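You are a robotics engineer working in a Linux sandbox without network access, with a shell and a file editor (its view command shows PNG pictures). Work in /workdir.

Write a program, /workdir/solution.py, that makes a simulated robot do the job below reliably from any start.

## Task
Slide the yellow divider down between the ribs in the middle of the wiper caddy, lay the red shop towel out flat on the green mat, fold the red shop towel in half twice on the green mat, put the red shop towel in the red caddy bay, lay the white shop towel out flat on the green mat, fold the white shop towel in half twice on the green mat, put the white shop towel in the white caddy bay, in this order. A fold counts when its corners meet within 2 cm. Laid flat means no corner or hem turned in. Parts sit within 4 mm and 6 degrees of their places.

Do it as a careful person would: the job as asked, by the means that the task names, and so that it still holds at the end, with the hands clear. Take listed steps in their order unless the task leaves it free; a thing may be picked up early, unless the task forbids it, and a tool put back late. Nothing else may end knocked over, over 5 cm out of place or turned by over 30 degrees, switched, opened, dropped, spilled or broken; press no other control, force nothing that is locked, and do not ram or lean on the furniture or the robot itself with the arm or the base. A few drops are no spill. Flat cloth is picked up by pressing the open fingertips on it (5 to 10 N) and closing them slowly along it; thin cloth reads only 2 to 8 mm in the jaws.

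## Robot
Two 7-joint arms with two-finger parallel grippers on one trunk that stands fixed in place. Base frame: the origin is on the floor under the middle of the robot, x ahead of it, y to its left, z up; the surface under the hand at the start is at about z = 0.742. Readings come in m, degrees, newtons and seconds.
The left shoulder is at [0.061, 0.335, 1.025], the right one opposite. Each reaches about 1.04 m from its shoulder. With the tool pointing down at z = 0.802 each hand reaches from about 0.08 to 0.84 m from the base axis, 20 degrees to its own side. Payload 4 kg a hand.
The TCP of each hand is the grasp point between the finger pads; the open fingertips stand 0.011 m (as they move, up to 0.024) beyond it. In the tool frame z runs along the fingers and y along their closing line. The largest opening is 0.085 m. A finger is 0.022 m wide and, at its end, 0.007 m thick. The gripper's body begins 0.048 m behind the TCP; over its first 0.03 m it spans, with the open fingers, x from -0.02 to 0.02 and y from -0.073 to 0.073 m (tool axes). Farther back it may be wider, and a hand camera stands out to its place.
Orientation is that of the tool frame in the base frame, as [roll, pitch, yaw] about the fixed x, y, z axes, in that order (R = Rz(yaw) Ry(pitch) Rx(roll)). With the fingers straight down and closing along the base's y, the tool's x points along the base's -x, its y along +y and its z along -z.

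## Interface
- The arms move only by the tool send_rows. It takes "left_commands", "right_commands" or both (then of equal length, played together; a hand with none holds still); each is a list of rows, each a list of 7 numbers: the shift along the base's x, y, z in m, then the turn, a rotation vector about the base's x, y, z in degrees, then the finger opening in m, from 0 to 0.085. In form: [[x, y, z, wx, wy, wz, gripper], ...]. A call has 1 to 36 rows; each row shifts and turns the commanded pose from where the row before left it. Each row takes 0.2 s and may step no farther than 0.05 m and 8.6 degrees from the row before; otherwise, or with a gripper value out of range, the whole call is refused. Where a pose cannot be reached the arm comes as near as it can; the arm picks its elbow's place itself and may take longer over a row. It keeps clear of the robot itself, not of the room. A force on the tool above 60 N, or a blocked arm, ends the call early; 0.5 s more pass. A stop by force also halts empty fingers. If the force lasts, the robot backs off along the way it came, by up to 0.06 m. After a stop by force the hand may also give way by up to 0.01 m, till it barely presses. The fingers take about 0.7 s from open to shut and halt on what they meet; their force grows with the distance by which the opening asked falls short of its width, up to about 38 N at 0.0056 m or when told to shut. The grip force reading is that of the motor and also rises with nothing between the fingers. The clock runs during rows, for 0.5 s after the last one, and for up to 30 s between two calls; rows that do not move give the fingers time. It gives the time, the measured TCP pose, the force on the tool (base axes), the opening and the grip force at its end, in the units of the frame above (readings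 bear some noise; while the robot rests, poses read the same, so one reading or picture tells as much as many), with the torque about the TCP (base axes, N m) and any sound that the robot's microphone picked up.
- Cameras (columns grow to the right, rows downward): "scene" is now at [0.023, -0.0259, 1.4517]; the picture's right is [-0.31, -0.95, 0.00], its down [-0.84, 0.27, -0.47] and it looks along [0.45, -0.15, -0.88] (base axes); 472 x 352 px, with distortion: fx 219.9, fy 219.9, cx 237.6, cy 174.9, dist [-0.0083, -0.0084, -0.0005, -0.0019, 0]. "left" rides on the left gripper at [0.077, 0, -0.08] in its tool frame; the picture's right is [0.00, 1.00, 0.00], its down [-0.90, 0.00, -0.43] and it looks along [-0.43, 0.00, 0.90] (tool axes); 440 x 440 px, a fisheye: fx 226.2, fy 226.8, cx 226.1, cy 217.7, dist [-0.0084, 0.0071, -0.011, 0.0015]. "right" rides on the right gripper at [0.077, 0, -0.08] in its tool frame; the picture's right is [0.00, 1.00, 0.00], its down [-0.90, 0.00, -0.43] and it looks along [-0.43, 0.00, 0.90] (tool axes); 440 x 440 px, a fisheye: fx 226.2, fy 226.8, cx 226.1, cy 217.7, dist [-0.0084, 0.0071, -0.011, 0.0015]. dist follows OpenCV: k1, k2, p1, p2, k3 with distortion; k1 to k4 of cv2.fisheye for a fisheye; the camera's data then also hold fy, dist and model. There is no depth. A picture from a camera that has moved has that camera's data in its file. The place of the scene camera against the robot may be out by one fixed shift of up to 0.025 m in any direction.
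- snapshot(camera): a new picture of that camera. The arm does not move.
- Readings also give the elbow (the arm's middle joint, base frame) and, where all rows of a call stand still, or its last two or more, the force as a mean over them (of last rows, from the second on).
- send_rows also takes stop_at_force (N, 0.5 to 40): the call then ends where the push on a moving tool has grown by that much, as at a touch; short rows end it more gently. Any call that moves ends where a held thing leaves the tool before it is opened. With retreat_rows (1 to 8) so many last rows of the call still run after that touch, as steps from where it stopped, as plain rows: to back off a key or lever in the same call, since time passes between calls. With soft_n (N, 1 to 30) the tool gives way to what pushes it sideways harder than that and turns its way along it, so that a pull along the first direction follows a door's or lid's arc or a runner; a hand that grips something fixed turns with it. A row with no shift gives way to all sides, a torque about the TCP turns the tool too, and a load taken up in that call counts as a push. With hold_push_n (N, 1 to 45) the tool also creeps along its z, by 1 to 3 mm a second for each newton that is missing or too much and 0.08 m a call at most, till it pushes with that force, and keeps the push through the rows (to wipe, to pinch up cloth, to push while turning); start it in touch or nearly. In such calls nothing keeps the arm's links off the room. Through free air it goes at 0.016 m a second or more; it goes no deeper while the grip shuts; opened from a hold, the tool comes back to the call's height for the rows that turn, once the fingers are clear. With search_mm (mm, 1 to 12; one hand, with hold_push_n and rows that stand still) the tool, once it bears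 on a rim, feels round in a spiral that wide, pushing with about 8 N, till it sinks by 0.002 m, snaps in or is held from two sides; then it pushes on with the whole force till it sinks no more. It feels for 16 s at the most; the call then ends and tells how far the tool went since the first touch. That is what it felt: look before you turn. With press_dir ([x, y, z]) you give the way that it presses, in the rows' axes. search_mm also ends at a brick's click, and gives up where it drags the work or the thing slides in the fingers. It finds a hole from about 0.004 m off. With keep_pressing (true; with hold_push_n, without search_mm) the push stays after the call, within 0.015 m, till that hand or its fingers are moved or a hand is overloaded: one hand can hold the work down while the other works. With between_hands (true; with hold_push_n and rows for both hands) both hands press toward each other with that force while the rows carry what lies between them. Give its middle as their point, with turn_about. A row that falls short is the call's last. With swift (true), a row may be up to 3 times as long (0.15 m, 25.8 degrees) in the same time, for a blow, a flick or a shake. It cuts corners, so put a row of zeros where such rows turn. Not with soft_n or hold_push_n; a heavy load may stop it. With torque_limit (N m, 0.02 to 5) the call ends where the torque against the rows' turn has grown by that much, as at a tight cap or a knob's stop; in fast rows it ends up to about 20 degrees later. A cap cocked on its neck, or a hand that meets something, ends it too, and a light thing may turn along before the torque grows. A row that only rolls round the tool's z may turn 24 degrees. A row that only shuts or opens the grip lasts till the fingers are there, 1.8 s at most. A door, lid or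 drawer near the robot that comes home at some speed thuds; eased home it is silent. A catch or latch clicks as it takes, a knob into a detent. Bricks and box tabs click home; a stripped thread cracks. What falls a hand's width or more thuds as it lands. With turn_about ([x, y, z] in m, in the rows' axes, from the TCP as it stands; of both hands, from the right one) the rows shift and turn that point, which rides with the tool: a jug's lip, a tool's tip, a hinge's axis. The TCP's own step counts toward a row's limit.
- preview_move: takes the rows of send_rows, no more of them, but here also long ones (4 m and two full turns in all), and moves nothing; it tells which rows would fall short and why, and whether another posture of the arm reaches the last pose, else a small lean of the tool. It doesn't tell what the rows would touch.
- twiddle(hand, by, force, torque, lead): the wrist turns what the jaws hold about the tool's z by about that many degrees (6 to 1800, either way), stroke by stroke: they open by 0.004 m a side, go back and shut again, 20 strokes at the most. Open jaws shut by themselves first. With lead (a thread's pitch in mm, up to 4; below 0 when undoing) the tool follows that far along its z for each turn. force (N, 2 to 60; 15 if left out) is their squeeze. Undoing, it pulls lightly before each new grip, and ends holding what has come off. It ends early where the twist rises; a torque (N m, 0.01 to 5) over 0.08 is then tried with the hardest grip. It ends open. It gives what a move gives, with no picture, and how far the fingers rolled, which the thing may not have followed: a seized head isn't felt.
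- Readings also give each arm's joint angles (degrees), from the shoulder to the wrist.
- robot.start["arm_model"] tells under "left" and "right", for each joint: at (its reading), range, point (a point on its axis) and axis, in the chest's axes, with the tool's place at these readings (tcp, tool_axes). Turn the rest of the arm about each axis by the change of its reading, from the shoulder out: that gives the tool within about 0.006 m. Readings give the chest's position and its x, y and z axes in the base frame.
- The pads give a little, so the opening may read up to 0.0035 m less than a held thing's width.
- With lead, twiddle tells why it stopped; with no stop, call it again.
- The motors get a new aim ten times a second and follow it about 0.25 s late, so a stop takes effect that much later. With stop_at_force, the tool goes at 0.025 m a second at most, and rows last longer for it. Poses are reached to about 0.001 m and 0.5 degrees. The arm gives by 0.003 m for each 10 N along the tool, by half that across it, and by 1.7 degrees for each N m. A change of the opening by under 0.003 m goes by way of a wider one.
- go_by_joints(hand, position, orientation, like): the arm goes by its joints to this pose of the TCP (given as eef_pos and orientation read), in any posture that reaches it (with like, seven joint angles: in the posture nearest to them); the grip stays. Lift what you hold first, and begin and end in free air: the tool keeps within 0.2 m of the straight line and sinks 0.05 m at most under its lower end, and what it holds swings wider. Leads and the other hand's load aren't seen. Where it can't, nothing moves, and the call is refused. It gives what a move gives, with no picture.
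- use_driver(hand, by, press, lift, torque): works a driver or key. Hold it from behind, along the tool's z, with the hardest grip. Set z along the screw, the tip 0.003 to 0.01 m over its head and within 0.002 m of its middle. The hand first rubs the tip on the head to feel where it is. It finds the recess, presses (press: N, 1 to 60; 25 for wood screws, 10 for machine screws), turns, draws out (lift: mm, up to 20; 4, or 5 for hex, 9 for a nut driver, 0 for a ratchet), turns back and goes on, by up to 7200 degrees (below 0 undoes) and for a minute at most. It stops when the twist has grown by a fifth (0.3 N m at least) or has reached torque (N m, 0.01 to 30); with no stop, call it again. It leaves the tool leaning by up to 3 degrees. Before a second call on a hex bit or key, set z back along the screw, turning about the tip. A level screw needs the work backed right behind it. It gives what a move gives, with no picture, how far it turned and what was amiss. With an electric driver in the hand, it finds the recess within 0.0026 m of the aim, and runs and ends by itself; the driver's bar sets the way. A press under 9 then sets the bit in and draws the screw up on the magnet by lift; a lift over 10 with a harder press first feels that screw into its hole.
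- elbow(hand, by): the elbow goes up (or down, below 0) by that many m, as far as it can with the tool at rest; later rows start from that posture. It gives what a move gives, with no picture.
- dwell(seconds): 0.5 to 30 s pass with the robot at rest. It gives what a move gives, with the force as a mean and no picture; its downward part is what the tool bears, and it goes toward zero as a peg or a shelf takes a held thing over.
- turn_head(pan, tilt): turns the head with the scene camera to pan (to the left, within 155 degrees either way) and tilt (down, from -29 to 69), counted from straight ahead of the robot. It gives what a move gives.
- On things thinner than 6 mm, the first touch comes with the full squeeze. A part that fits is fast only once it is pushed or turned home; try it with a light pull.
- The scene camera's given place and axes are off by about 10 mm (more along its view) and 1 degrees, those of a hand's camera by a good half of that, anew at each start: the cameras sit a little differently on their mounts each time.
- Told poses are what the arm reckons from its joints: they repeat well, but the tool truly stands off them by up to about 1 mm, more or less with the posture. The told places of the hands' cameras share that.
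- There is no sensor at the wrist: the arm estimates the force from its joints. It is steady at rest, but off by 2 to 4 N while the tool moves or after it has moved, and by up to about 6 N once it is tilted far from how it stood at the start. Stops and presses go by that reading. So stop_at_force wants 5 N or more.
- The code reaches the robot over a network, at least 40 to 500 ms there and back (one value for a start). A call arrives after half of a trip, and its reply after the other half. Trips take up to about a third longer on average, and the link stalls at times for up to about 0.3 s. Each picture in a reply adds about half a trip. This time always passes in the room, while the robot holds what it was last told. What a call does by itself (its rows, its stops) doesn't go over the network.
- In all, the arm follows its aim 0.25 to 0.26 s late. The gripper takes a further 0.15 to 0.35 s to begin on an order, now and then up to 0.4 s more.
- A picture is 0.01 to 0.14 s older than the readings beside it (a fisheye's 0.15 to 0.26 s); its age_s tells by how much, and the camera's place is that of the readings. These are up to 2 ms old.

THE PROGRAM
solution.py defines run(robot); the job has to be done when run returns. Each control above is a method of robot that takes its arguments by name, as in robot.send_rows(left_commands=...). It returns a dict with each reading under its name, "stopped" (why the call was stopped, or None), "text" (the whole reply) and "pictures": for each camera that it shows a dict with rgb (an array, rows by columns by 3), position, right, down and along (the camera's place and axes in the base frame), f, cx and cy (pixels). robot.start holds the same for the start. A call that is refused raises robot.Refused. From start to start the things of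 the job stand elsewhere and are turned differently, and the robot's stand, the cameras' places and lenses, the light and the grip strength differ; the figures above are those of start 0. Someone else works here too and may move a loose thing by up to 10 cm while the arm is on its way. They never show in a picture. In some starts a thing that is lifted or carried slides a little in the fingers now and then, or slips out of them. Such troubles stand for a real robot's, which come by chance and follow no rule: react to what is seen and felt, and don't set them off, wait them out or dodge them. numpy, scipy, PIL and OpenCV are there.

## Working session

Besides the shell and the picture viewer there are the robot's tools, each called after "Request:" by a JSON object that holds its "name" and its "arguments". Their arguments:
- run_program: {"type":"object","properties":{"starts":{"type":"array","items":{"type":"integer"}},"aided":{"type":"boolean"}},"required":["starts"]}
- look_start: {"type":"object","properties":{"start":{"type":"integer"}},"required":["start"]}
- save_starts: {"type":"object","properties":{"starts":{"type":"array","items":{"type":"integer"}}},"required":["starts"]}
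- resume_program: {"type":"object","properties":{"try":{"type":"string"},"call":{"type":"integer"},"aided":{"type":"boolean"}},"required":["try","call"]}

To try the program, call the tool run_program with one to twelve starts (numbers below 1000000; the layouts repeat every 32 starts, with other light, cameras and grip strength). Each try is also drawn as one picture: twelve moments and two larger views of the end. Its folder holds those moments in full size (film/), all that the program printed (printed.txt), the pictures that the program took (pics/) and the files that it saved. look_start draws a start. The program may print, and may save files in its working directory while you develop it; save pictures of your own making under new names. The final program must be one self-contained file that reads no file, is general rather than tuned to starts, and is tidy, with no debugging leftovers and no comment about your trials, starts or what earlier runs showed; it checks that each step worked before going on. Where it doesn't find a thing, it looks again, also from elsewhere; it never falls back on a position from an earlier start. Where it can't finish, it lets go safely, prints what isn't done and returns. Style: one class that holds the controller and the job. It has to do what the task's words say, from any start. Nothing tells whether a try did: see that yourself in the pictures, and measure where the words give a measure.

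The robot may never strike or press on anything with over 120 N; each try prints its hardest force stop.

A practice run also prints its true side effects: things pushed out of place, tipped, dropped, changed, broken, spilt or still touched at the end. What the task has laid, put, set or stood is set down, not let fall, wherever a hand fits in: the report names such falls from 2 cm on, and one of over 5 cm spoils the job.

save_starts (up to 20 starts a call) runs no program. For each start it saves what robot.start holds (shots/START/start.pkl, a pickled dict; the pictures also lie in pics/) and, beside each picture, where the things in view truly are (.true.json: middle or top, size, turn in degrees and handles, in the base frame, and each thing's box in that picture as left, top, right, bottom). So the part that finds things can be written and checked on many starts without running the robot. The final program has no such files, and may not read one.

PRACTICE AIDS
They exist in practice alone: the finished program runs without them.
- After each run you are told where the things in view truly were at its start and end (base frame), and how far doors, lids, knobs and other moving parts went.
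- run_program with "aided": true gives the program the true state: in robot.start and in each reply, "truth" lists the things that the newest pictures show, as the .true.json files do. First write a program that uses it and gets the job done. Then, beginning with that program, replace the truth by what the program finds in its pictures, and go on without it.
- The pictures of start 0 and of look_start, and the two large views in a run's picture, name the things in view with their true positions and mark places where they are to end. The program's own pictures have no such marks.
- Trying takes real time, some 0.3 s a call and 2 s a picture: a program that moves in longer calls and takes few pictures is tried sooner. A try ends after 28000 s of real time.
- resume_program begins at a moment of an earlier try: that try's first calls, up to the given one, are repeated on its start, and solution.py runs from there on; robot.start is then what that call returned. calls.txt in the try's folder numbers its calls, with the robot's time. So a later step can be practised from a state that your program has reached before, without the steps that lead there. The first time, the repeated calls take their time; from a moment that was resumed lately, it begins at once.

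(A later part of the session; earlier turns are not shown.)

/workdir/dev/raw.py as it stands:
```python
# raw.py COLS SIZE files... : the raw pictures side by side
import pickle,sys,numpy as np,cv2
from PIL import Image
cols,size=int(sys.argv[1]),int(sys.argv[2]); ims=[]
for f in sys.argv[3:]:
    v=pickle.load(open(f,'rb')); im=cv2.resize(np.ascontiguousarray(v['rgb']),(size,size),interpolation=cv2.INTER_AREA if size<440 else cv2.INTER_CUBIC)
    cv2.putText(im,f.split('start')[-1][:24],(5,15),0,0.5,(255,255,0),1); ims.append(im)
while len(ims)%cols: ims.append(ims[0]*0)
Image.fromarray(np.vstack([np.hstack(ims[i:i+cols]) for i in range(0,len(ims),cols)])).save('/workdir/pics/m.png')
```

```bash
cd /workdir && cat src/00_head.py src/10_motion.py src/70_fold.py src/80_job.py
```

```text
"""Fits the divider into the wiper caddy, then spreads, folds and stows both shop towels."""
import itertools

import cv2
import numpy as np
from scipy.ndimage import gaussian_filter1d
from scipy.optimize import least_squares
from scipy.spatial.transform import Rotation

HANDS = ("left", "right")
SIDE = {"left": 1.0, "right": -1.0}
OTHER = {"left": "right", "right": "left"}

# The robot (m). A pose is [x, y, z, yaw, lean x, lean y, opening]: the yaw turns the hand that
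# points straight down, and the lean (degrees) tips its wrist toward +x or +y.
SHOULDER = np.array([0.06, 0.33, 1.025])
WRIST_TO_TCP = 0.31
WRIST_RANGE = (0.275, 0.718)
POINTING_DOWN = Rotation.from_euler("xyz", [180, 0, 180], degrees=True)
PARKED_JOINTS = [-30.0, 21.0, 0.0, 87.0, 0.0, 72.0, 120.0]
DOWN = [0.0, 0.0, -1.0]
OPEN = 0.085
FINGERTIP = 0.024
FINGER_WIDTH = 0.022

# The things (m).
MAT_Z = 0.742
TABLE_Z = MAT_Z - 0.002
TRAVEL_Z = MAT_Z + 0.13
MAT_SIZE = np.array([0.365, 0.4])
TOWEL_SIDE = 0.298
TOUCH_Z = MAT_Z + FINGERTIP + 0.003
PINCH_GAP = 0.045
TAIL = 0.014
LANDING = (30.0, 0.004)
# How each fold's line is held: both hands' lean away from the other and turn against the line,
# how far each draws it out, and how far the hems are dragged when it is laid down.
FIRST_FOLD = {"leans": (0.0, 0.0), "hang": (0.0, 0.0), "turns": (0.0, -180.0), "taut": 0.004, "drag": 0.03}
SECOND_FOLD = {"leans": (27.0, 6.0), "hang": (27.0, 6.0), "turns": (-180.0, -360.0), "taut": 0.002, "drag": 0.05}
STRIPE_SHARE = 0.3
SKEW = {"red": 0.012, "white": -0.003}
GATHER = 0.012
SIDE_INSET = 0.014
HEM_INSET = 0.008
CREASE_INSET = 0.018
STRAIGHTEN = 1.5
STOW_TILT = 1.5
STOW_PUSH = 14.0
FOLD_TILT = 30.0
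STOW_GAP = 0.04
STOW_BEYOND = 0.007
STOW_ASIDE = 0.012
STOW_DRIFT = 1.1
STOW_LEAN = 25.0
SQUEEZE_STEP = 0.005
DIVIDER_SIZE = np.array([0.194, 0.006, 0.06])
DIVIDER_CORNERS = np.array(list(itertools.product((-0.5, 0.5), repeat=3))) * DIVIDER_SIZE
# How freely a fit shifts (m) and turns (degrees) the divider on its length, thickness and height.
STANDING = np.array([0.03, 0.03, 0.0003, 0.2, 0.2, 10.0])
LOOSE = np.array([0.03, 0.03, 0.03, 30.0, 15.0, 15.0])
HELD = np.array([0.02, 0.003, 0.0001, 0.1, 0.05, 1.0])
SEATED = np.array([0.003, 0.0005, 0.02, 0.1, 3.0, 0.1])
CADDY_FLOOR_Z = TABLE_Z + 0.004
CADDY_RIM_Z = TABLE_Z + 0.045
SEATED_Z = CADDY_FLOOR_Z + DIVIDER_SIZE[2] / 2
CADDY_SIZE = np.array([0.4, 0.204])
BAY_OFFSET = 0.1
LABEL_SIZE = np.array([0.165, 0.17])

# Colours as log(R/G) and log(B/G), counted from the table top's.
TABLE_TINT = np.array([0.2, -0.28])
TINTS = (("table", (0.0, 0.0)), ("green", (-0.57, 0.04)), ("red", (0.5, 0.22)),
         ("white", (-0.18, 0.26)), ("yellow", (0.03, -0.8)), ("yellow", (-0.17, -0.27)))


class TowelJob:
    """Moves the two arms, reads their cameras and does the job step by step.

    A step that goes wrong raises RuntimeError; the caller makes the hands safe and tries again.
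    """

    def __init__(self, robot):
        self.robot = robot
        self.now = robot.start
        self.aim = {hand: self.measured(hand, 0.0, OPEN) for hand in HANDS}
        self.mount_error = {hand: np.zeros(6) for hand in HANDS}
        self.survey = []
        self.mat = None
        self.caddy = None
        self.towel_view = None

    # ------------------------------------------------------------------ poses

    @staticmethod
    def rotation(pose):
        lean = Rotation.from_rotvec([-pose[5], pose[4], 0.0], degrees=True)
        return lean * Rotation.from_euler("z", pose[3], degrees=True) * POINTING_DOWN

    @staticmethod
    def unit(degrees):
        return np.array([np.cos(np.radians(degrees)), np.sin(np.radians(degrees))])

    @staticmethod
    def bearing(vector):
        return float(np.degrees(np.arctan2(vector[1], vector[0])))

    @staticmethod
    def nearest_turn(angle, to, period=360.0):
        return angle + period * np.round((to - angle) / period)

    @staticmethod
    def altered(pose, by=(0.0, 0.0, 0.0), z=None, gap=None):
        pose = np.array(pose, float)
        pose[:len(by)] += by
        if z is not None:
            pose[2] = z
        if gap is not None:
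            pose[6] = gap
        return pose

    def pose_of(self, at, rotation, near_yaw, gap):
        up = -rotation.apply([0.0, 0.0, 1.0])
        lean = np.degrees(np.arccos(np.clip(up[2], -1, 1))) * up[:2] / (np.hypot(*up[:2]) + 1e-12)
        pose = np.r_[at, 0.0, lean, gap]
        yaw = (self.rotation(pose).inv() * rotation).as_rotvec(degrees=True)[2]
        pose[3] = self.nearest_turn(-yaw, near_yaw)
        return pose

    def measured(self, hand, near_yaw=None, gap=None):
        rotation = Rotation.from_euler("xyz", self.now[hand + "_orientation"], degrees=True)
        if near_yaw is None:
            near_yaw, gap = self.aim[hand][3], self.aim[hand][6]
        return self.pose_of(self.now[hand + "_eef_pos"], rotation, near_yaw, gap)

    @staticmethod
    def tipping(axis):
        """The least rotation that takes the vertical onto the line of this axis."""
        hinge = np.cross([0.0, 0.0, np.sign(axis[2])], axis)
        return Rotation.from_rotvec(hinge / np.sinc(np.arccos(min(abs(axis[2]), 1.0)) / np.pi))

    def turned(self, pose, turn, about):
        return self.pose_of(about + turn.apply(pose[:3] - about), turn * self.rotation(pose), pose[3], pose[6])

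    def backed_off(self, pose, distance):
        return self.altered(pose, by=self.rotation(pose).apply([0.0, 0.0, -distance]))

    def shortfall(self, hand, pose):
        """The shift that brings the wrist of this pose into the range that the arm serves."""
        arm = pose[:3] - self.rotation(pose).apply([0.0, 0.0, WRIST_TO_TCP]) - SHOULDER * [1.0, SIDE[hand], 1.0]
        length = np.linalg.norm(arm)
        return arm * (np.clip(length, *WRIST_RANGE) / length - 1.0)

    def overreach(self, hand, pose):
        return np.linalg.norm(self.shortfall(hand, pose))

    def within_reach(self, hand, pose):
        shift = self.shortfall(hand, pose)
        return self.altered(pose, by=shift * max(1.0 - 0.006 / (np.linalg.norm(shift) + 1e-9), 0.0))

    def reach(self, hand, at, yaw, gap, lean=(0.0, 0.0), pivot=FINGERTIP):
        """An upright hand at `at`, leaned as far as it takes about a point `pivot` below its TCP."""
        inward = SHOULDER[:2] * [1.0, SIDE[hand]] - np.asarray(at[:2])
        inward /= np.linalg.norm(inward)
        poses = []
        for more in sorted(range(-20, 46), key=abs):
            pose = np.r_[at, yaw, lean + more * inward, gap]
            pose[:3] -= self.rotation(pose).apply([0.0, 0.0, pivot]) + [0.0, 0.0, pivot]
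            if not self.overreach(hand, pose):
                return pose
            poses.append(pose)
        return min(poses, key=lambda pose: self.overreach(hand, pose))

    def gap(self, hand):
        return self.now[hand + "_finger_gap"]

    def force(self, hand):
        return np.array(self.now[hand + "_wrist_force"])

    # ------------------------------------------------------------------ moving

    def plan(self, legs):
        """Cuts legs into rows of poses. A leg holds a pose for each hand that moves, and may hold
        `step` (m a row), `rows` (the least number) and `ramp` (the opening changes gradually)."""
        hands = [hand for hand in HANDS if any(hand in leg for leg in legs)]
        tracks = {hand: [self.aim[hand]] for hand in hands}
        for leg in legs:
            ends = {hand: (tracks[hand][-1], leg.get(hand, tracks[hand][-1])) for hand in hands}
            count = leg.get("rows", 1)
            for start, end in ends.values():
                turn = abs(end[3] - start[3]) + np.linalg.norm(end[4:6] - start[4:6])
                count = max(count, np.linalg.norm(end[:3] - start[:3]) / leg.get("step", 0.042),
                            turn / 8.2)
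            count = int(np.ceil(count))
            for hand, (start, end) in ends.items():
                for pose in np.linspace(start, end, count + 1)[1:]:
                    pose = self.within_reach(hand, pose) if hand in leg else pose
                    tracks[hand].append(pose if leg.get("ramp") else self.altered(pose, gap=end[6]))
        return tracks

    def rows_of(self, track):
        return [[*map(float, end[:3] - start[:3]),
                 *map(float, (self.rotation(end) * self.rotation(start).inv()).as_rotvec(degrees=True)),
                 float(np.clip(end[6], 0.0, OPEN))] for start, end in zip(track, track[1:])]

    def attempt(self, *legs, **options):
        """Plays the legs, and tells whether they were played to their end."""
        tracks = self.plan(legs)
        for first in range(0, len(next(iter(tracks.values()))) - 1, 36):
            parts = {hand: track[first:first + 37] for hand, track in tracks.items()}
            rows = {hand + "_commands": self.rows_of(part) for hand, part in parts.items()}
            self.now = self.robot.send_rows(**rows, **options)
            cut = bool(self.now["stopped"]) or "out of reach" in self.now["text"]
            for hand, part in parts.items():
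                self.follow(hand, part, cut, "hold_push_n" in options)
            if cut:
                return False
        return True

    def follow(self, hand, track, cut, pushed):
        """Keeps the aim in step with the robot's own commanded pose."""
        if cut:
            here = np.array(self.now[hand + "_eef_pos"])
            rotation = Rotation.from_euler("xyz", self.now[hand + "_orientation"], degrees=True)
            reached = min(track, key=lambda pose: np.linalg.norm(pose[:3] - here)
                          + 0.1 * (self.rotation(pose) * rotation.inv()).magnitude())
            self.aim[hand] = self.measured(hand, reached[3], reached[6])
            return
        self.aim[hand] = track[-1].copy()
        actual = self.measured(hand)
        if pushed:
            self.aim[hand][2] = actual[2] - 0.0008 * self.force(hand)[2]
        elif np.linalg.norm(self.force(hand)) < 3.5:
            if np.linalg.norm(actual[:3] - self.aim[hand][:3]) > 0.002:
                self.aim[hand][:3] = actual[:3]
            if np.linalg.norm(actual[3:6] - self.aim[hand][3:6]) > 0.8:
                self.aim[hand][3:6] = actual[3:6]

    def move(self, *legs, **options):
        if not self.attempt(*legs, **options):
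            raise RuntimeError(self.now["stopped"] or "a pose was out of reach")

    def parking(self, hand):
        """A pose out of the other arm's way."""
        return self.reach(hand, [0.45, 0.55 * SIDE[hand], MAT_Z + 0.27], 90.0 * SIDE[hand], OPEN)

    def unwind(self, hand):
        """Parks the hand by way of its joints, which brings the arm into its roomiest posture."""
        pose = self.parking(hand)
        orientation = self.rotation(pose).as_euler("xyz", degrees=True)
        try:
            self.now = self.robot.go_by_joints(hand=hand, position=pose[:3].tolist(),
                                               orientation=orientation.tolist(), like=PARKED_JOINTS)
        except self.robot.Refused:
            return
        self.aim[hand] = self.measured(hand, pose[3], self.aim[hand][6])

    def fly(self, settle=0, **goals):
        """Takes empty hands to their goals, rising clear of the things on the table first."""
        for last in (False, True):
            low = [hand for hand in goals if self.aim[hand][2] < TRAVEL_Z - 0.01]
            legs = [{hand: self.altered(self.aim[hand], z=TRAVEL_Z) for hand in low}] if low else []
            legs.append({hand: self.altered(goal, z=max(goal[2], TRAVEL_Z)) for hand, goal in goals.items()})
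            if any(goal[2] < TRAVEL_Z for goal in goals.values()):
                legs.append({**goals, "step": 0.03})
            if settle:
                legs.append({**goals, "rows": settle})
            if self.attempt(*legs):
                return
            if last or self.now["stopped"]:
                raise RuntimeError(self.now["stopped"] or "a pose was out of reach")
            self.attempt({hand: self.altered(self.aim[hand], z=max(self.aim[hand][2], TRAVEL_Z + 0.08))
                          for hand in goals})
            for hand in goals:
                self.unwind(hand)


    # ------------------------------------------------------------------ folding

    def is_folded(self, outline, times):
        """Whether the outline is that of the towel folded neatly so many times on the mat."""
        if times == 0:
            return self.unevenness(outline) < 1.4
        size = np.sort(self.box_of(outline)[1])
        share = self.area_of(outline) * 2 ** times / TOWEL_SIDE ** 2
        excess = size - TOWEL_SIDE * np.array([0.5, 1 / times])
        return excess.min() > -0.02 and excess.max() < 0.03 and 0.85 < share < 1.15 and self.overhang(outline) < 0.0

    def line_grasps(self, outline, ends, insets, hold):
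        """The pinches at both ends of a fold's line, this far inside the outline."""
        lying, grasps = self.nearest_turn(self.bearing(ends[0] - ends[1]), 135.0), {}
        for hand, end, inset, lean, turn in zip(HANDS, ends, insets, hold["leans"], hold["turns"]):
            at = end + SIDE[hand] * (self.depth_in(outline, end) - inset) * self.unit(lying)
            grasps[hand] = self.touching(hand, at, [lying + turn], PINCH_GAP, -lean)
        return grasps

    def halve(self, lying, crease, along, way, hold):
        """Lifts the towel by the line between both hands, at the bearing `lying`, till its halves hang
        together. Trails them over the mat, to the left of that line (way 1) or to its right (way -1),
        so that it lands at `crease` with the bearing `along`."""
        tips = [self.tip_of(self.aim[hand])[:2] for hand in HANDS]
        start, half = np.mean(tips, axis=0), np.linalg.norm(tips[0] - tips[1]) / 2 + hold["taut"]
        drop = (TOWEL_SIDE - PINCH_GAP) / 2

        def poses(middle, line, height, tilt=0.0, gap=0.0):
            return {hand: self.reach(hand, [*(middle + SIDE[hand] * half * self.unit(line)), TOUCH_Z + height + 0.0002 * abs(lean)],
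                                     line + turn, gap, way * tilt * self.unit(line + 90) + SIDE[hand] * lean * self.unit(line))
                    for hand, lean, turn in zip(HANDS, hold["hang"], hold["turns"])}

        def trailing(behind, height, gap=0.0):
            return poses(crease - way * (behind + PINCH_GAP / 2) * self.unit(along + 90), along, height, FOLD_TILT, gap)

        self.attempt({**poses(start, lying, 0.04), "step": 0.012}, {**poses(start, lying, drop + 0.015), "step": 0.02})
        self.carry({**trailing(hold["drag"] + drop + 0.04, drop + 0.03), "step": 0.025}, {"rows": 3})
        self.carry({**trailing(hold["drag"] + drop + 0.01, drop), "step": 0.012}, {**trailing(drop, drop - 0.016), "step": 0.012},
                   {**trailing(drop / 2 + 0.025, drop / 2 + 0.003), "step": 0.015}, {**trailing(0.04, 0.025), "step": 0.015},
                   {**trailing(0.015, 0.012), "step": 0.012}, {**trailing(0.0, 0.006), "step": 0.01})
        self.let_go({**trailing(0.0, 0.009, 0.021), "rows": 3, "ramp": True}, {**trailing(-0.028, 0.042, 0.021), "step": 0.01})
        self.move(self.raised(HANDS, 0.07))
        self.fly(left=self.parking("left"))

    def on_stripe(self, edge, inward):
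        """Where the towel's printed middle stripe meets its edge near this point, in the last view of it."""
        along = self.unit(self.bearing(inward) + 90)
        offsets, deep = np.meshgrid(np.arange(-0.024, 0.024, 0.0005), np.arange(0.012, 0.045, 0.002))
        places = edge + offsets[..., None] * along + deep[..., None] * inward
        rgb, _ = self.sample(self.towel_view, np.dstack([places, np.full(deep.shape, MAT_Z + 0.002)]))
        shade = np.log(rgb[..., 0] + 3.0).mean(axis=0)
        darkness = (gaussian_filter1d(shade, 8) - gaussian_filter1d(shade, 2)) * (np.abs(offsets[0]) < 0.011)
        return edge + (offsets[0, np.argmax(darkness)] if darkness.max() > 0.01 else 0.0) * along

    def fold_once(self, colour, outline):
        """Halves the flat towel into a strip that runs from left to right, with its hems toward the robot."""
        outline = self.set_skew(colour, outline, SKEW[colour])
        far_left, near_left, near_right, far_right = self.corners_of(outline)
        across = self.bearing(far_left + far_right - near_left - near_right) + 90
        ends = [(1 - STRIPE_SHARE) * end + STRIPE_SHARE * self.on_stripe(end, -SIDE[hand] * self.unit(across))
                for hand, end in zip(HANDS, ((far_left + near_left) / 2, (far_right + near_right) / 2))]
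        self.pinch(colour, outline, self.line_grasps(outline, ends, (SIDE_INSET, SIDE_INSET), FIRST_FOLD))
        middle = self.on_mat(np.clip(0.52 - self.mat[0], -0.08, 0.08), np.clip(-0.04 - self.mat[1], -0.02, 0.02))
        crease = middle + TOWEL_SIDE / 4 * self.unit(self.mat[2])
        self.halve(self.bearing(ends[0] - ends[1]), crease, self.mat[2] + 90, -1, FIRST_FOLD)
        return self.locate_towel(colour, middle, 0.3)

    def middle_line(self, outline):
        """The middles of a strip's near and far edge, also where it lies askew, and the bearing across it."""
        middle, size, turn = self.box_of(outline, 180.0)
        axes = np.array([self.unit(turn), self.unit(turn + 90)])
        deep, sideways = axes @ (outline - middle).T
        edges = [(np.abs(deep) < 0.06) & (side * sideways > 0.1) for side in (1, -1)]
        line = np.mean([np.polyfit(deep[edge], sideways[edge], 1) for edge in edges], axis=0)
        crease = (deep < -0.05) & (np.abs(sideways) < 0.13)
        across = turn - np.degrees(np.polyfit(sideways[crease], deep[crease], 1)[0])
        return [middle + np.array([end, np.polyval(line, end)]) @ axes for end in (size[0] / 2, -size[0] / 2)], across

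    def pinch_strip(self, colour, outline, ends):
        """Pinches a strip at both ends of its middle line. A pinch takes only a layer that it touches,
        so the right hand first gathers the upper one a little, and the left sets down on the lower one."""
        grasps = self.line_grasps(outline, ends, (HEM_INSET, CREASE_INSET), SECOND_FOLD)
        inward = self.unit(self.bearing(ends[1] - ends[0]))
        gather = self.touching("right", ends[0] + 0.078 * inward, [self.bearing(inward) - 90], 0.05)
        self.hover(colour, outline, {"right": gather, "left": grasps["left"]})
        self.set_down({"right": gather})
        gathered = self.altered(gather, by=GATHER / 2 * inward, gap=gather[6] - GATHER)
        self.attempt({"right": gather, "rows": 4}, {"right": gathered, "rows": 3, "ramp": True}, {"rows": 1},
                     hold_push_n=7, press_dir=DOWN)
        self.set_down({"left": grasps["left"]})
        self.attempt({"left": grasps["left"], "rows": 4}, hold_push_n=7, press_dir=DOWN)
        self.let_go({**self.raised(["right"], 0.03), "step": 0.015})
        self.move({"right": self.altered(grasps["right"], by=[0.0, 0.0, 0.035])})
        self.set_down({"right": grasps["right"]})
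        self.squeeze(grasps, 8.0)
        if min(map(self.gap, grasps)) < 0.001:
            raise RuntimeError("a pinch caught nothing")

    def fold_again(self, colour, outline):
        """Halves the strip into a square whose new crease faces the caddy."""
        ends, across = self.middle_line(outline)
        lying = self.nearest_turn(self.bearing(ends[0] - ends[1]), 180.0)
        self.pinch_strip(colour, outline, ends)
        crease = self.on_mat(np.clip(0.525 - self.mat[0], -0.08, 0.08), np.clip(-0.165 - self.mat[1], -0.152, 0.023))
        self.halve(lying + STRAIGHTEN * (across - lying), crease, self.mat[2] + 180, 1, SECOND_FOLD)
        return self.locate_towel(colour, crease + TOWEL_SIDE / 4 * self.unit(self.mat[2] + 90), 0.22)

    # ------------------------------------------------------------------ stowing

    def bay(self, colour):
        return self.caddy[:2] + BAY_OFFSET * (1 if colour == "red" else -1) * self.unit(self.caddy[2])

    def shift_square(self, colour, outline, goal, heading):
        """Lifts the folded towel by its last crease and trails it down so that it lands on `goal`."""
        middle, size, way = self.box_of(outline, self.mat[2] - 90)
        out = self.unit(way)
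        edge = middle + size[0] / 2 * out - STOW_ASIDE * self.unit(way + 90)
        edge += self.depth_in(outline, edge) * out
        grasp = self.touching("right", edge - (STOW_GAP / 2 - STOW_BEYOND) * out, [way - 90], STOW_GAP, tilt=STOW_TILT * out)
        self.pinch(colour, outline, {"right": grasp}, STOW_PUSH, -STOW_DRIFT * (STOW_GAP / 2 - 0.003) * out)
        start = self.tip_of(self.aim["right"])[:2]
        ahead, aside = (start - middle) @ out, (start - middle) @ self.unit(way + 90)
        drop = ahead + 0.08

        def pose(at, turn, height, lean=0.0, gap=0.0):
            return {"right": self.reach("right", [*at, TOUCH_Z + height], turn - 90, gap, lean * self.unit(turn))}

        def trailing(behind, *rest):
            return pose(goal + (ahead - behind) * self.unit(heading) + aside * self.unit(heading + 90), heading, *rest)

        self.carry({**pose(start - 0.005 * out, way, 0.04), "step": 0.012},
                   {**pose(start - 0.04 * out, way, 0.11), "step": 0.02},
                   {**pose(start - 0.06 * out, way, drop + 0.035), "step": 0.02})
        self.carry({**trailing(0.19, drop + 0.035, STOW_LEAN), "step": 0.02}, {"rows": 2})
        self.carry({**trailing(0.14, drop, STOW_LEAN), "step": 0.012}, {**trailing(0.07, 0.08, STOW_LEAN), "step": 0.012},
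                   {**trailing(0.005, 0.04, STOW_LEAN), "step": 0.012}, {**trailing(-0.016, 0.012, 10.0), "step": 0.008},
                   {**trailing(-0.012, 0.006, 8.0), "step": 0.008})
        self.let_go({**trailing(-0.014, 0.006, 8.0, 0.022), "rows": 5, "ramp": True},
                    {**trailing(-0.026, 0.06, 8.0, 0.022), "step": 0.01})

    def stow(self, colour, outline):
        self.shift_square(colour, outline, self.bay(colour), self.nearest_turn(self.caddy[2], -90.0, 90))
        self.look("right", self.looking_at("right", self.bay(colour), 0.22))

    # ------------------------------------------------------------------ the job

    def get_bearings(self):
        self.find_mat()
        for hand in HANDS:
            self.unwind(hand)
        for hand in HANDS:
            self.calibrate(hand)

    def put_away(self, colour):
        """Spreads, folds and stows a towel. A failed step is repeated if it left the towel as it
        was; otherwise the towel is spread again."""
        steps = (self.spread, self.fold_once, self.fold_again, self.stow)
        outline, done = self.locate_towel(colour), 0
        for _ in range(20):
            try:
                if done == 3:
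                    self.locate_caddy()
                result = steps[done](colour, outline)
                if done == 3:
                    return
                outline, done = result, done + 1
            except RuntimeError as trouble:
                print(f"Taking up the {colour} towel again: {trouble}")
                self.give_up_cloth()
                outline = self.locate_towel(colour, outline.mean(axis=0))
            if done and not self.is_folded(outline, done - 1):
                done = 0
        raise RuntimeError(f"the {colour} towel did not come out neatly folded")

    def withdraw(self):
        """Lets go of what the hands hold and takes them clear of the work."""
        if self.mat is not None:
            self.give_up_cloth()
        try:
            self.fly(**{hand: self.parking(hand) for hand in HANDS})
        except RuntimeError as trouble:
            print(f"The hands could not be parked: {trouble}")

    def work(self):
        parts = [("finding the mat", self.get_bearings), ("fitting the divider", self.insert_divider),
                 ("spreading, folding and stowing the red towel", lambda: self.put_away("red")),
                 ("spreading, folding and stowing the white towel", lambda: self.put_away("white"))]
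        failures = 0
        while parts and failures < 6:
            name, part = parts[0]
            try:
                part()
                parts, failures = parts[1:], 0
            except (RuntimeError, self.robot.Refused) as trouble:
                print(f"Trouble with {name}: {trouble}")
                failures += 1
                self.withdraw()
        self.withdraw()
        print("Not done: " + "; ".join(name for name, _ in parts) if parts else "The job is done.")
```

```bash
cd /workdir && cat src/50_towel.py src/60_spread.py; ls runs/093_start1/pics | tail -8; tail -22 runs/093_start1/calls.txt | cut -c1-200
```

```text
    # ------------------------------------------------------------------ seeing the towels

    def towel_in(self, view, colour):
        """The outline of the towel that lies on the table or the mat, or None."""
        cell = 0.002
        rgb, seen, places = self.top_view(view, self.on_mat(0.1, 0.15), 0.55, MAT_Z + 0.002, cell)
        bare = (self.mask_of(rgb, "table") | self.mask_of(rgb, "green")) & seen
        room = np.zeros(seen.shape, np.uint8)
        for patch in self.patches(cv2.erode(bare.astype(np.uint8), np.ones((3, 3))))[:1]:
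            cv2.fillConvexPoly(room, cv2.convexHull(cv2.findNonZero(patch.astype(np.uint8))), 1)
        room = seen & (room > 0)
        if self.caddy is not None:
            away = self.unit(self.nearest_turn(self.caddy[2] + 90, self.bearing(self.caddy[:2] - self.mat[:2]), 180))
            room &= self.outside_box(places - 0.15 * away, self.caddy, CADDY_SIZE + 0.3) > 0.006
        cloth = (self.mask_of(rgb, colour) & room).astype(np.uint8)
        cloth = cv2.morphologyEx(cloth, cv2.MORPH_CLOSE, np.ones((3, 3)))
        cloth &= cv2.dilate(cv2.erode(cloth, np.ones((5, 5))), np.ones((9, 9)))
        for patch in self.patches(cloth, 0.008 / cell ** 2):
            rim = (cv2.dilate(patch.astype(np.uint8), np.ones((9, 9))) > 0) & ~patch
            if bare[rim].mean() > 0.5 and cloth[patch].mean() > 0.75 and patch.sum() * cell ** 2 < 0.11:
                return self.outline_of(view, patch, places)
        return None

    def outline_of(self, view, patch, places):
        """The border of a patch of the top view, each point moved onto the edge in the picture."""
        contour = cv2.findContours(patch.astype(np.uint8), cv2.RETR_EXTERNAL, cv2.CHAIN_APPROX_NONE)[0][0]
        points = places[contour[:, 0, 1], contour[:, 0, 0]]
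        along = np.roll(points, -3, axis=0) - np.roll(points, 3, axis=0)
        across = along[:, ::-1] * [1.0, -1.0] / (np.linalg.norm(along, axis=1, keepdims=True) + 1e-9)
        offsets = np.linspace(-0.007, 0.007, 29)
        probes = points[:, None] + offsets[:, None] * across[:, None]
        rgb, _ = self.sample(view, np.dstack([probes, np.full(probes.shape[:2], MAT_Z + 0.002)]))
        near, far = rgb[:, :3].mean(axis=1), rgb[:, -3:].mean(axis=1)
        share = np.einsum("ijk,ik->ij", rgb - near[:, None], far - near) / (np.sum((far - near) ** 2, axis=1) + 1e-6)[:, None]
        shifts = [np.interp(0.5, np.maximum.accumulate(row), offsets) for row in share]
        return gaussian_filter1d(points + np.clip(shifts, -0.004, 0.004)[:, None] * across, 0.7, axis=0, mode="wrap")

    def locate_towel(self, colour, place=None, height=0.38):
        """The towel's outline, seen from above."""
        def finder(view):
            return self.towel_in(view, colour)

        if place is None:
            place = self.search(finder, colour + " towel", self.survey[::-1]).mean(axis=0)
        self.towel_view, outline = self.look_down_on(place, height, finder, colour + " towel")
        return outline

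    @staticmethod
    def area_of(outline):
        return cv2.contourArea(np.float32(outline * 1000)) * 1e-6

    @staticmethod
    def depth_in(outline, point):
        """How far a point lies inside an outline."""
        return cv2.pointPolygonTest(np.float32(outline * 1000), (1000 * float(point[0]), 1000 * float(point[1])), True) / 1000

    def corners_of(self, outline):
        """The largest quadrilateral in the outline's hull: far left, near left, near right, far right."""
        hull = outline[cv2.convexHull(np.float32(outline * 1000), returnPoints=False)[:, 0]]
        spans = hull[None] - hull[:, None]
        areas = spans[:, :, None, 0] * spans[:, None, :, 1] - spans[:, :, None, 1] * spans[:, None, :, 0]
        first, third = np.unravel_index(np.argmax(np.ptp(areas, axis=2)), areas.shape[:2])
        corners = hull[[first, np.argmin(areas[first, third]), third, np.argmax(areas[first, third])]]
        return max((np.roll(corners, -k, axis=0) for k in range(4)),
                   key=lambda c: (c[0] + c[1] - c[2] - c[3])[1] + (c[0] + c[3] - c[1] - c[2])[0])

    @staticmethod
    def sides_of(corners):
        return np.linalg.norm(corners - np.roll(corners, -1, axis=0), axis=1)

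    def overhang(self, outline):
        """How far an outline stands out over the mat's edge."""
        return self.outside_box(outline, self.mat, MAT_SIZE).max()

    def tip_angles(self, outline):
        """The angle of the outline at each of its four corners; one that is turned in is blunt."""
        ahead, behind = np.roll(outline, 7, axis=0) - outline, np.roll(outline, -7, axis=0) - outline
        cosines = np.sum(ahead * behind, axis=1) / np.linalg.norm(ahead, axis=1) / np.linalg.norm(behind, axis=1)
        return np.degrees(np.arccos([cosines[np.linalg.norm(outline - corner, axis=1) < 0.008].max()
                                     for corner in self.corners_of(outline)]))

    def unevenness(self, outline):
        """How far the outline is from the whole square on the mat; up to 1 the towel lies flat."""
        return max((TOWEL_SIDE - self.sides_of(self.corners_of(outline)).min()) / 0.015,
                   (TOWEL_SIDE - np.sqrt(self.area_of(outline))) / 0.0095,
                   (self.tip_angles(outline).max() - 90) / 28, 1.2 + self.overhang(outline) / 0.01)

    # ------------------------------------------------------------------ pinching cloth

    def bite(self, outline, corner, outward, inward, tail):
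        """Where the jaws' middle goes at a corner, with up to `tail` of cloth beyond the outer
        finger. The jaws close along `outward`, and `inward` leads from the corner along that hem."""
        offsets = np.arange(0.05, -0.15, -0.002)
        for aside in np.arange(0.009, 0.06, 0.003):
            on = np.array([self.depth_in(outline, corner + aside * inward + k * outward) > 0 for k in offsets])
            hem = int(np.argmax(on))
            spare = 0.002 * np.argmin(np.r_[on[hem:], False]) - PINCH_GAP - 0.006
            if spare >= 0.005:
                return corner + (aside + 0.004) * inward + (offsets[hem] - min(tail, spare) - PINCH_GAP / 2) * outward
        return corner + 0.025 * (inward - outward)

    @staticmethod
    def fingertip(gap):
        """How far the fingertips stand beyond the TCP at this opening."""
        return FINGERTIP - 0.013 * (gap / OPEN) ** 2.5

    def tip_of(self, pose):
        return pose[:3] + self.rotation(pose).apply([0.0, 0.0, self.fingertip(pose[6])])

    def touching(self, hand, at, yaws, gap=PINCH_GAP, liked=0.0, tilt=(0.0, 0.0)):
        """The pose that sets both fingertips down at `at`. To reach it the hand may lean, but only
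        about the jaws' closing line, since both fingers have to bear on the cloth."""
        poses = []
        for lean, yaw in itertools.product(sorted(range(-30, 46, 3), key=lambda lean: abs(lean - liked)), yaws):
            pose = np.r_[at, MAT_Z + 0.003, yaw, lean * self.unit(yaw) + tilt, gap]
            pose[:3] -= self.rotation(pose).apply([0.0, 0.0, self.fingertip(gap)])
            edge = np.clip(lean / 10, -1, 1) * FINGER_WIDTH / 2 * np.cos(np.radians(lean))
            pose[:3] += np.r_[-0.6 * edge * self.unit(yaw), FINGER_WIDTH / 2 * abs(np.sin(np.radians(lean)))]
            poses.append(pose)
        return min(poses, key=lambda pose: max(self.overreach(hand, pose), 0.003))

    def still_there(self, hand, colour, outline):
        """Whether the hand's camera sees the towel where its outline was."""
        rgb, seen, places = self.top_view(self.shoot(hand), self.aim[hand], 0.09, MAT_Z + 0.006, 0.004)
        depth = np.apply_along_axis(lambda point: self.depth_in(outline, point), 2, places)
        bare = (self.mask_of(rgb, "table") | self.mask_of(rgb, "green"))[seen & (depth > 0.008)]
        cloth = self.mask_of(rgb, colour)[seen & (depth < -0.015) & (depth > -0.03)]
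        return bare.sum() <= 0.1 * bare.size and cloth.sum() <= 0.35 * cloth.size

    def pinch(self, colour, outline, grasps, push=8.0, drift=(0.0, 0.0)):
        """Presses the open fingertips of one or both hands on the cloth and draws them together.
        A hand that stays empty tries once more, farther in and harder."""
        self.hover(colour, outline, grasps)
        self.set_down(grasps)
        self.squeeze(grasps, push, drift)
        again = {hand: self.altered(pose, by=0.006 * self.unit(self.bearing(outline.mean(axis=0) - pose[:2])))
                 for hand, pose in grasps.items() if self.gap(hand) < 0.001}
        if again:
            self.let_go({**self.raised(again, 0.02), "step": 0.02},
                        {**{hand: self.altered(pose, by=[0.0, 0.0, 0.02]) for hand, pose in again.items()}, "rows": 3})
            self.set_down(again)
            self.squeeze(again, push + 4, drift)
        if min(map(self.gap, grasps)) < 0.001:
            raise RuntimeError("a pinch caught nothing")

    def hover(self, colour, outline, poses):
        """Brings the hands over these poses, and looks whether the towel has been moved meanwhile."""
        self.fly(settle=1, **{hand: self.backed_off(poses[hand], 0.06) if hand in poses else self.parking(hand) for hand in HANDS})
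        if not self.still_there(next(iter(poses)), colour, outline):
            raise RuntimeError(f"the {colour} towel was not where it had been seen")

    def set_down(self, poses):
        self.move({**{hand: self.altered(pose, by=[0.0, 0.0, 0.012]) for hand, pose in poses.items()}, "step": 0.02},
                  {**poses, "step": 0.006})

    def squeeze(self, grasps, push, drift=(0.0, 0.0)):
        """Shuts the jaws slowly while they press on the cloth, then eases off and grips firmly."""
        width = max(self.aim[hand][6] for hand in grasps)
        for settle in (4, 1, 1):
            gap = max(map(self.gap, grasps))
            legs = [{**self.raised(grasps, 0.0, gap), "rows": settle}]
            for left in np.linspace(gap, 0.0, max(int(gap / SQUEEZE_STEP), 1) + 1)[1:]:
                shift = np.r_[np.multiply(drift, (gap - left) / width), self.fingertip(left) - self.fingertip(gap)]
                legs.append({hand: self.altered(self.aim[hand], by=shift, gap=left) for hand in grasps})
            if self.attempt(*legs, hold_push_n=push, press_dir=DOWN) or max(map(self.gap, grasps)) < 0.012:
                break
        self.take_hold(grasps)

    def take_hold(self, hands):
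        """Eases the shut fingers off the mat and makes them grip firmly."""
        eased = {hand: self.altered(self.aim[hand], z=self.measured(hand)[2] + 0.001, gap=0.0) for hand in hands}
        self.let_go({**eased, "rows": 2})
        for _ in range(2):
            weak = [hand for hand in hands if self.now[hand + "_grasp_force"] < 13]
            if weak:
                self.attempt({hand: self.altered(eased[hand], gap=self.gap(hand) + 0.0032) for hand in weak},
                             {hand: eased[hand] for hand in weak})
        for hand in hands:
            self.aim[hand][6] = 0.0

    def holds_cloth(self, hand):
        return self.aim[hand][6] == 0.0 and self.gap(hand) > 0.0008

    def raised(self, hands, height, gap=None):
        return {hand: self.altered(self.aim[hand], by=[0.0, 0.0, height], gap=gap) for hand in hands}

    def carry(self, *legs):
        """Moves with cloth in the jaws, and checks that it is still there."""
        hands = [hand for hand in HANDS if any(hand in leg for leg in legs)]
        if not self.attempt(*legs) or min(map(self.gap, hands)) < 0.0008:
            raise RuntimeError(self.now["stopped"] or "the cloth could not be carried there")

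    def let_go(self, *legs, **options):
        """Plays legs in which the jaws give up the cloth, also past a stop for that very reason."""
        for leg in legs:
            if not self.attempt(leg, **options) and "left the tool" in (self.now["stopped"] or ""):
                self.attempt(leg, **options)

    # ------------------------------------------------------------------ spreading with one hand

    def towel_place(self):
        """Where on the mat a flat towel is best in reach of both hands."""
        return self.on_mat(np.clip((0.533 - self.mat[0]) / 3, -0.015, 0.015), np.clip(-self.mat[1] / 5, 0.0, 0.028))

    def tip_grasp(self, hand, outline, tip, outward, inward):
        outward = self.unit(self.bearing(outward))
        across = self.unit(self.nearest_turn(self.bearing(outward) + 90, self.bearing(inward), 180))
        yaws = [self.nearest_turn(self.bearing(outward) + 90, turn * SIDE[hand], 180) for turn in (80, 160)]
        return self.touching(hand, self.bite(outline, tip, outward, across, 0.006), yaws)

    def drag(self, colour, outline):
        """Draws the towel onto the mat by its leading corner, which pulls the hems there straight."""
        middle = outline.mean(axis=0)
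        hand = "left" if middle[1] > self.mat[1] - 0.03 else "right"
        lead = -SIDE[hand] * self.unit(self.mat[2] + 90)
        way = 1 if (middle - self.mat[:2]) @ self.unit(self.mat[2]) < 0.08 else -1
        ahead = way * self.unit(self.mat[2])
        corner = max(self.corners_of(outline), key=lambda point: point @ (ahead + lead))
        outward = self.unit(self.bearing(corner - middle)) + 0.7 * lead
        self.pinch(colour, outline, {hand: self.tip_grasp(hand, outline, corner, outward, -ahead)})
        self.carry({**self.raised([hand], 0.05), "step": 0.025})
        end = self.towel_place() + (0.09 - 0.015 * way) * ahead + 0.115 * lead
        entry = end - 0.235 * lead + np.clip((self.aim[hand][:2] - end) @ ahead, -0.2, 0.0) * ahead
        self.trail(hand, entry, 0.09, end)

    def shake_out(self, colour, outline, shunned):
        """Lifts the bunched towel by a tip till it hangs free, and trails it over the mat."""
        middle, choices = outline.mean(axis=0), []
        for hand, tip in itertools.product(HANDS, self.corners_of(outline)):
            grasp = self.tip_grasp(hand, outline, tip, tip - middle, self.mat[:2] - tip)
            score = np.linalg.norm(tip - middle) + (tip - middle) @ [-0.1, 0.1] + 0.02 * SIDE[hand]
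            score -= 20 * self.overreach(hand, grasp) + max(self.overhang(tip[None]), 0.0)
            score -= 0.1 * sum(np.linalg.norm(tip - place) < 0.03 for place in shunned)
            choices.append((score, hand, grasp, tip))
        _, hand, grasp, tip = max(choices, key=lambda choice: choice[0])
        shunned.append(tip)
        self.pinch(colour, outline, {hand: grasp})
        self.carry({**self.raised([hand], 0.15), "step": 0.03})
        self.hang_and_trail(hand)

    def hang_and_trail(self, hand):
        start, end = (0.26, -0.16) if hand == "left" else (-0.18, 0.21)
        left = self.unit(self.mat[2] + 90)
        self.trail(hand, self.towel_place() + start * left, 0.39, self.towel_place() + end * left)

    def trail(self, hand, entry, height, end):
        """Takes what the hand holds from over `entry` down to `end`, and lets it go there."""
        path = [[*entry, TOUCH_Z + height], [*(0.77 * end + 0.23 * entry), TOUCH_Z + 0.05], [*end, TOUCH_Z + 0.006]]
        self.attempt(*({hand: self.reach(hand, point, self.aim[hand][3], 0.0), "step": 0.035} for point in path))
        if self.aim[hand][2] > TOUCH_Z + 0.03:
            self.attempt({hand: self.reach(hand, path[-1], self.aim[hand][3], 0.0), "step": 0.035})
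        self.let_go({**self.raised([hand], 0.0, PINCH_GAP), "rows": 3})

    # ------------------------------------------------------------------ spreading with both hands

    @staticmethod
    def splay(spacing):
        """How far both hands lean apart at this spacing, so that their cameras stay clear."""
        return np.clip((0.235 - spacing) / 0.0034, 0.0, 24.0)

    def pair_places(self, ahead, spacing):
        middle = self.towel_place() + ahead * self.unit(self.mat[2])
        return {hand: middle + SIDE[hand] * spacing / 2 * self.unit(self.mat[2] + 90) for hand in HANDS}

    def pair_at(self, ahead, height, spacing, tilt=0.0):
        """Both hands side by side, `ahead` of the middle of the towel's place and this high over it."""
        yaws = {hand: self.mat[2] + 90 * SIDE[hand] for hand in HANDS}
        return {hand: self.reach(hand, [*at, TOUCH_Z + height], yaws[hand], 0.0,
                                 self.splay(spacing) * self.unit(yaws[hand]) + tilt * self.unit(self.mat[2]))
                for hand, at in self.pair_places(ahead, spacing).items()}

    def spacing_of(self, poses):
        """The distance between the fingertips of both hands in these poses."""
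        return np.linalg.norm((self.tip_of(poses["left"]) - self.tip_of(poses["right"]))[:2])

    def hem_grasps(self, outline, ends, way):
        """The pinches at the left and right ends of a far hem (way 1) or a near one (way -1)."""
        along = self.bearing(ends[0] - ends[1])
        places = [self.bite(outline, end, way * self.unit(along - 90), -SIDE[hand] * self.unit(along), TAIL)
                  for hand, end in zip(HANDS, ends)]
        splay = self.splay(np.linalg.norm(places[0] - places[1]))
        return {hand: self.touching(hand, at, [along - 90 + 90 * SIDE[hand]], liked=splay)
                for hand, at in zip(HANDS, places)}

    def choose_hem(self, outline, liked, shunned):
        """The way, the grasps and the middle of the edge that both hands can best take, or None."""
        choices = []
        for pair in itertools.combinations(self.corners_of(outline), 2):
            ends = np.array(sorted(pair, key=lambda point: -point[1]))
            along, length = self.bearing(ends[0] - ends[1]), np.linalg.norm(ends[0] - ends[1])
            if abs(along - 90) > 55 or length < 0.19 or self.overhang(ends) > 0.06:
                continue
            beyond = (outline - ends[0]) @ self.unit(along - 90)
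            way = 1 if beyond.max() < -beyond.min() else -1
            grasps = self.hem_grasps(outline, ends, way)
            tried = sum(np.linalg.norm(ends.mean(axis=0) - place) < 0.03 for place in shunned)
            if tried < 2 and self.spacing_of(grasps) > 0.16 and max(self.overreach(hand, grasps[hand]) for hand in HANDS) < 0.004:
                cost = abs(along - 90) / 45 + (way != liked) + abs(length - TOWEL_SIDE) / 0.05 + 0.5 * tried
                choices.append((cost + (way * beyond).max() / 0.05, way, grasps, ends.mean(axis=0)))
        return min(choices, key=lambda choice: choice[0])[1:] if choices else None

    def hang_and_lay(self, colour, outline, way, grasps):
        """Lifts the towel by two corners till it hangs free, draws it taut and lays it down."""
        spacing = self.spacing_of(grasps) - 0.012
        widest = TOWEL_SIDE - 0.023 if self.area_of(outline) > 0.8 * TOWEL_SIDE ** 2 else 0.36
        self.pinch(colour, outline, grasps)
        self.carry({**self.raised(HANDS, 0.03), "step": 0.015},
                   self.pair_at(0.0, 0.2, spacing), self.pair_at(-0.19 * way, 0.29, spacing), {"rows": 2})
        if spacing < widest:
            self.attempt({**self.pair_at(-0.19 * way, 0.29, widest), "step": 0.003}, stop_at_force=7)
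        spacing = self.spacing_of(self.aim) - 0.005
        tilt, retreat = LANDING
        self.carry({**self.pair_at(-0.19 * way, 0.26, spacing), "step": 0.02},
                   {**self.pair_at(0.02 * way, 0.055, spacing, -tilt * way), "step": 0.03},
                   {**self.pair_at((0.087 - TAIL + retreat) * way, TAIL + 0.004, spacing, -tilt * way), "step": 0.015},
                   {"rows": 1}, {**self.pair_at((0.087 - TAIL) * way, 0.003, spacing, -tilt * way), "step": 0.008})
        self.stroke_out(way, spacing)

    def stroke_out(self, way, spacing):
        """Presses the pinched hem on the mat and draws its pleat flat between the parting fingers."""
        def pressing(ahead, gap, wider=0.0):
            return {hand: self.touching(hand, at, [self.mat[2] + 90 * SIDE[hand]], gap, self.splay(spacing))
                    for hand, at in self.pair_places((ahead - TAIL) * way, spacing + wider).items()}

        self.carry(pressing(0.087, 0.0))
        self.attempt({**pressing(0.087, 0.0), "rows": 4}, {**pressing(0.125, 0.04, 0.003), "rows": 7, "ramp": True},
                     {**pressing(0.142, 0.068, 0.005), "rows": 6, "ramp": True}, {"rows": 2}, hold_push_n=7)
        self.let_go({**self.raised(HANDS, 0.03, 0.068), "step": 0.015})

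    def pull_apart(self, ends, length):
        """Presses a fingertip on each end of a diagonal and draws it out to this length."""
        along = self.unit(self.bearing(ends[0] - ends[1]))
        stroke = (length - np.linalg.norm(ends[0] - ends[1])) / 2

        def tips(out, height=0.0):
            return {hand: self.reach(hand, [*(end + SIDE[hand] * (out - 0.033) * along), TOUCH_Z + height], 90 * SIDE[hand], 0.0)
                    for hand, end in zip(HANDS, ends)}

        self.fly(**tips(0.0, 0.025))
        self.move({**tips(0.0), "step": 0.01})
        self.attempt({**tips(0.0), "rows": 4}, {**tips(stroke + 0.003), "step": 0.003}, {"rows": 1},
                     hold_push_n=8, press_dir=DOWN)
        self.move({**tips(stroke, -0.002)}, {**tips(stroke, 0.03), "step": 0.01})

    def set_skew(self, colour, outline, skew):
        """Draws out one diagonal of the flat towel, so that the one from the far left is longer than the
        other by `skew`; gives the new outline."""
        corners = self.corners_of(outline)
        lengths = np.linalg.norm(corners[:2] - corners[2:], axis=1)
        missing = skew - (lengths[0] - lengths[1])
        if abs(missing) < 0.007:
            return outline
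        self.pull_apart(corners[[0, 2] if missing > 0 else [1, 3]], 0.424 + np.sign(missing) * skew / 2)
        outline = self.locate_towel(colour, outline.mean(axis=0))
        if not self.is_folded(outline, 0):
            raise RuntimeError(f"the {colour} towel no longer lay flat")
        return outline

    def give_up_cloth(self):
        """Lays down on the mat whatever cloth the hands hold, and opens them."""
        holding = [hand for hand in HANDS if self.holds_cloth(hand)]
        raised = [hand for hand in holding if self.aim[hand][2] > TOUCH_Z + 0.05]
        if len(raised) == 1:
            hand, other = raised[0], OTHER[raised[0]]
            self.attempt({other: self.altered(self.aim[other], z=max(self.aim[other][2], TRAVEL_Z), gap=OPEN)})
            self.attempt({other: self.parking(other)})
            self.hang_and_trail(hand)
        elif raised:
            shift = self.towel_place() - (self.aim["left"][:2] + self.aim["right"][:2]) / 2
            self.attempt({**{hand: self.altered(self.aim[hand], by=shift, z=TOUCH_Z + 0.02) for hand in HANDS}, "step": 0.03})
        self.let_go({**{hand: self.altered(self.aim[hand], gap=max(self.aim[hand][6], PINCH_GAP))
                        for hand in HANDS}, "rows": 3})

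    def spread(self, colour, outline):
        """Lays the towel out flat on the mat and gives its outline."""
        shunned, best, idle, way = [], 0.0, 0, 1
        for turn in range(24):
            if self.unevenness(outline) < min(1.0 + 0.05 * max(turn - 3, 0), 1.25):
                return outline
            openness = self.area_of(outline) / TOWEL_SIDE ** 2
            idle = 0 if openness > min(best + 0.03, 0.75) else idle + 1
            best = max(best, openness)
            hem = self.choose_hem(outline, way, shunned) if idle < 4 else None
            try:
                if hem is not None:
                    shunned.append(hem[2])
                    self.hang_and_lay(colour, outline, *hem[:2])
                elif self.overhang(outline.mean(axis=0)[None]) > 0.0:
                    self.drag(colour, outline)
                else:
                    best = 0.0
                    self.shake_out(colour, outline, shunned)
                place, way, shunned = self.towel_place(), 1 if hem is None else -hem[0], []
            except RuntimeError as trouble:
                print(f"Spreading the {colour} towel again: {trouble}")
                self.give_up_cloth()
                place = outline.mean(axis=0)
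            outline = self.locate_towel(colour, place)
        raise RuntimeError(f"the {colour} towel could not be laid flat")
104_right.json
104_right.png
107_left.json
107_left.png
114_left.json
114_left.png
118_left.json
118_left.png
71 176.3 s send_rows
72 181.5 s send_rows
73 183.2 s send_rows
74 185.0 s send_rows
75 186.1 s send_rows
76 189.4 s send_rows
77 191.6 s send_rows
78 191.8 s snapshot
79 196.4 s send_rows
80 196.6 s snapshot
81 198.5 s send_rows
82 200.8 s send_rows
83 200.9 s snapshot
84 202.8 s send_rows
85 204.2 s send_rows
86 205.5 s send_rows
87 208.7 s send_rows
88 210.3 s send_rows
89 210.4 s snapshot
90 215.9 s send_rows
91 217.0 s send_rows
92 217.1 s snapshot
```

```bash
cd /workdir && python3 dev/raw.py 3 440 $(for s in 1 5 10; do ls runs/093_start$s/pics/*_left.png | tail -3; done); tail -30 runs/093_start1/printed.txt | cut -c1-220
```

```text
Traceback (most recent call last):
  File "/workdir/dev/raw.py", line 6, in <module>
    v=pickle.load(open(f,'rb')); im=cv2.resize(np.ascontiguousarray(v['rgb']),(size,size),interpolation=cv2.INTER_AREA if size<440 else cv2.INTER_CUBIC)
_pickle.UnpicklingError: A load persistent id instruction was encountered, but no persistent_load function was specified.
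```

View /workdir/pics/m.png

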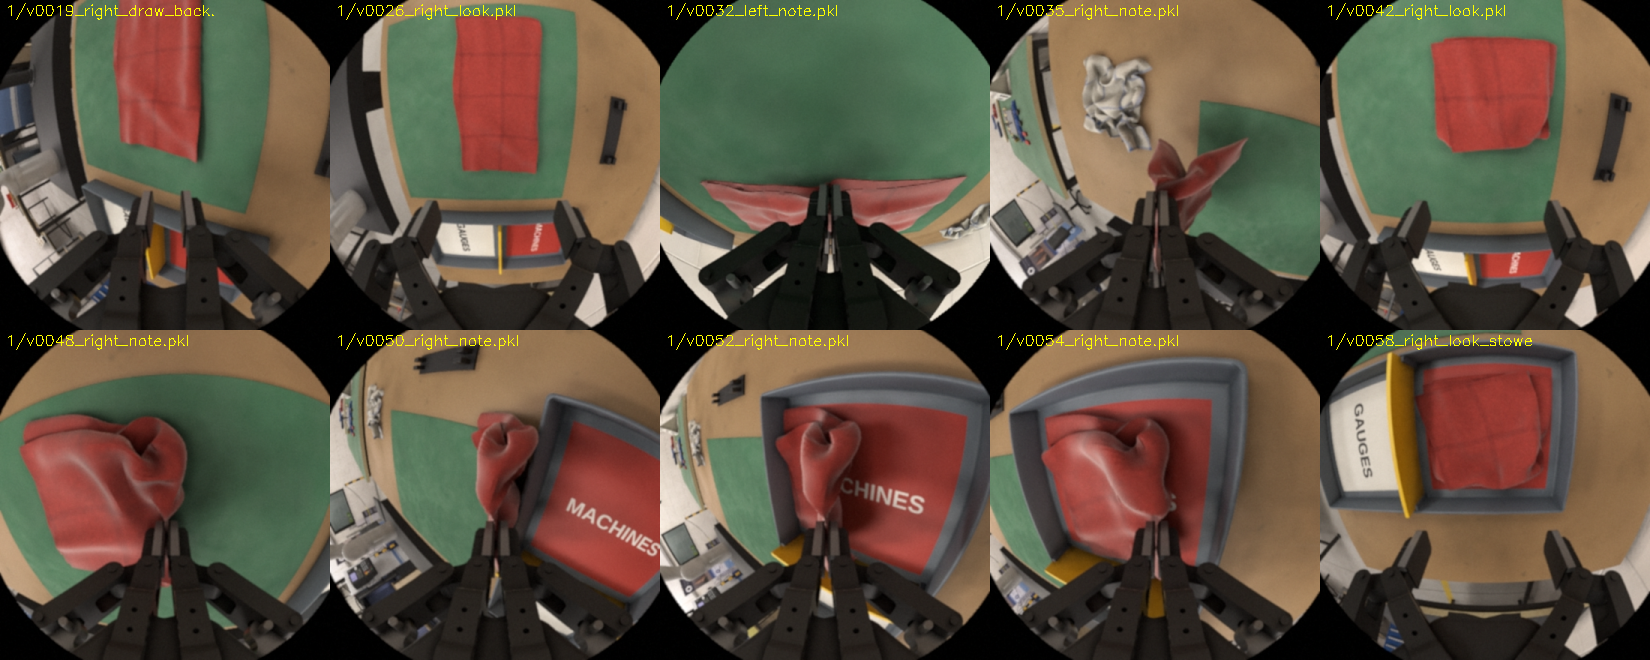

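```bash
cd /workdir && ls runs/093_start1/*.pkl | tail -5; python3 dev/raw.py 4 400 $(for s in 1 5 10; do ls runs/093_start$s/v*.pkl | tail -4; done); tail -30 runs/093_start1/printed.txt | cut -c1-220
```

```text
runs/093_start1/v0078_right_look.pkl
runs/093_start1/v0080_right_still_there.pkl
runs/093_start1/v0083_left_set_down.pkl
runs/093_start1/v0089_left_squeeze.pkl
runs/093_start1/v0092_left_note.pkl
```

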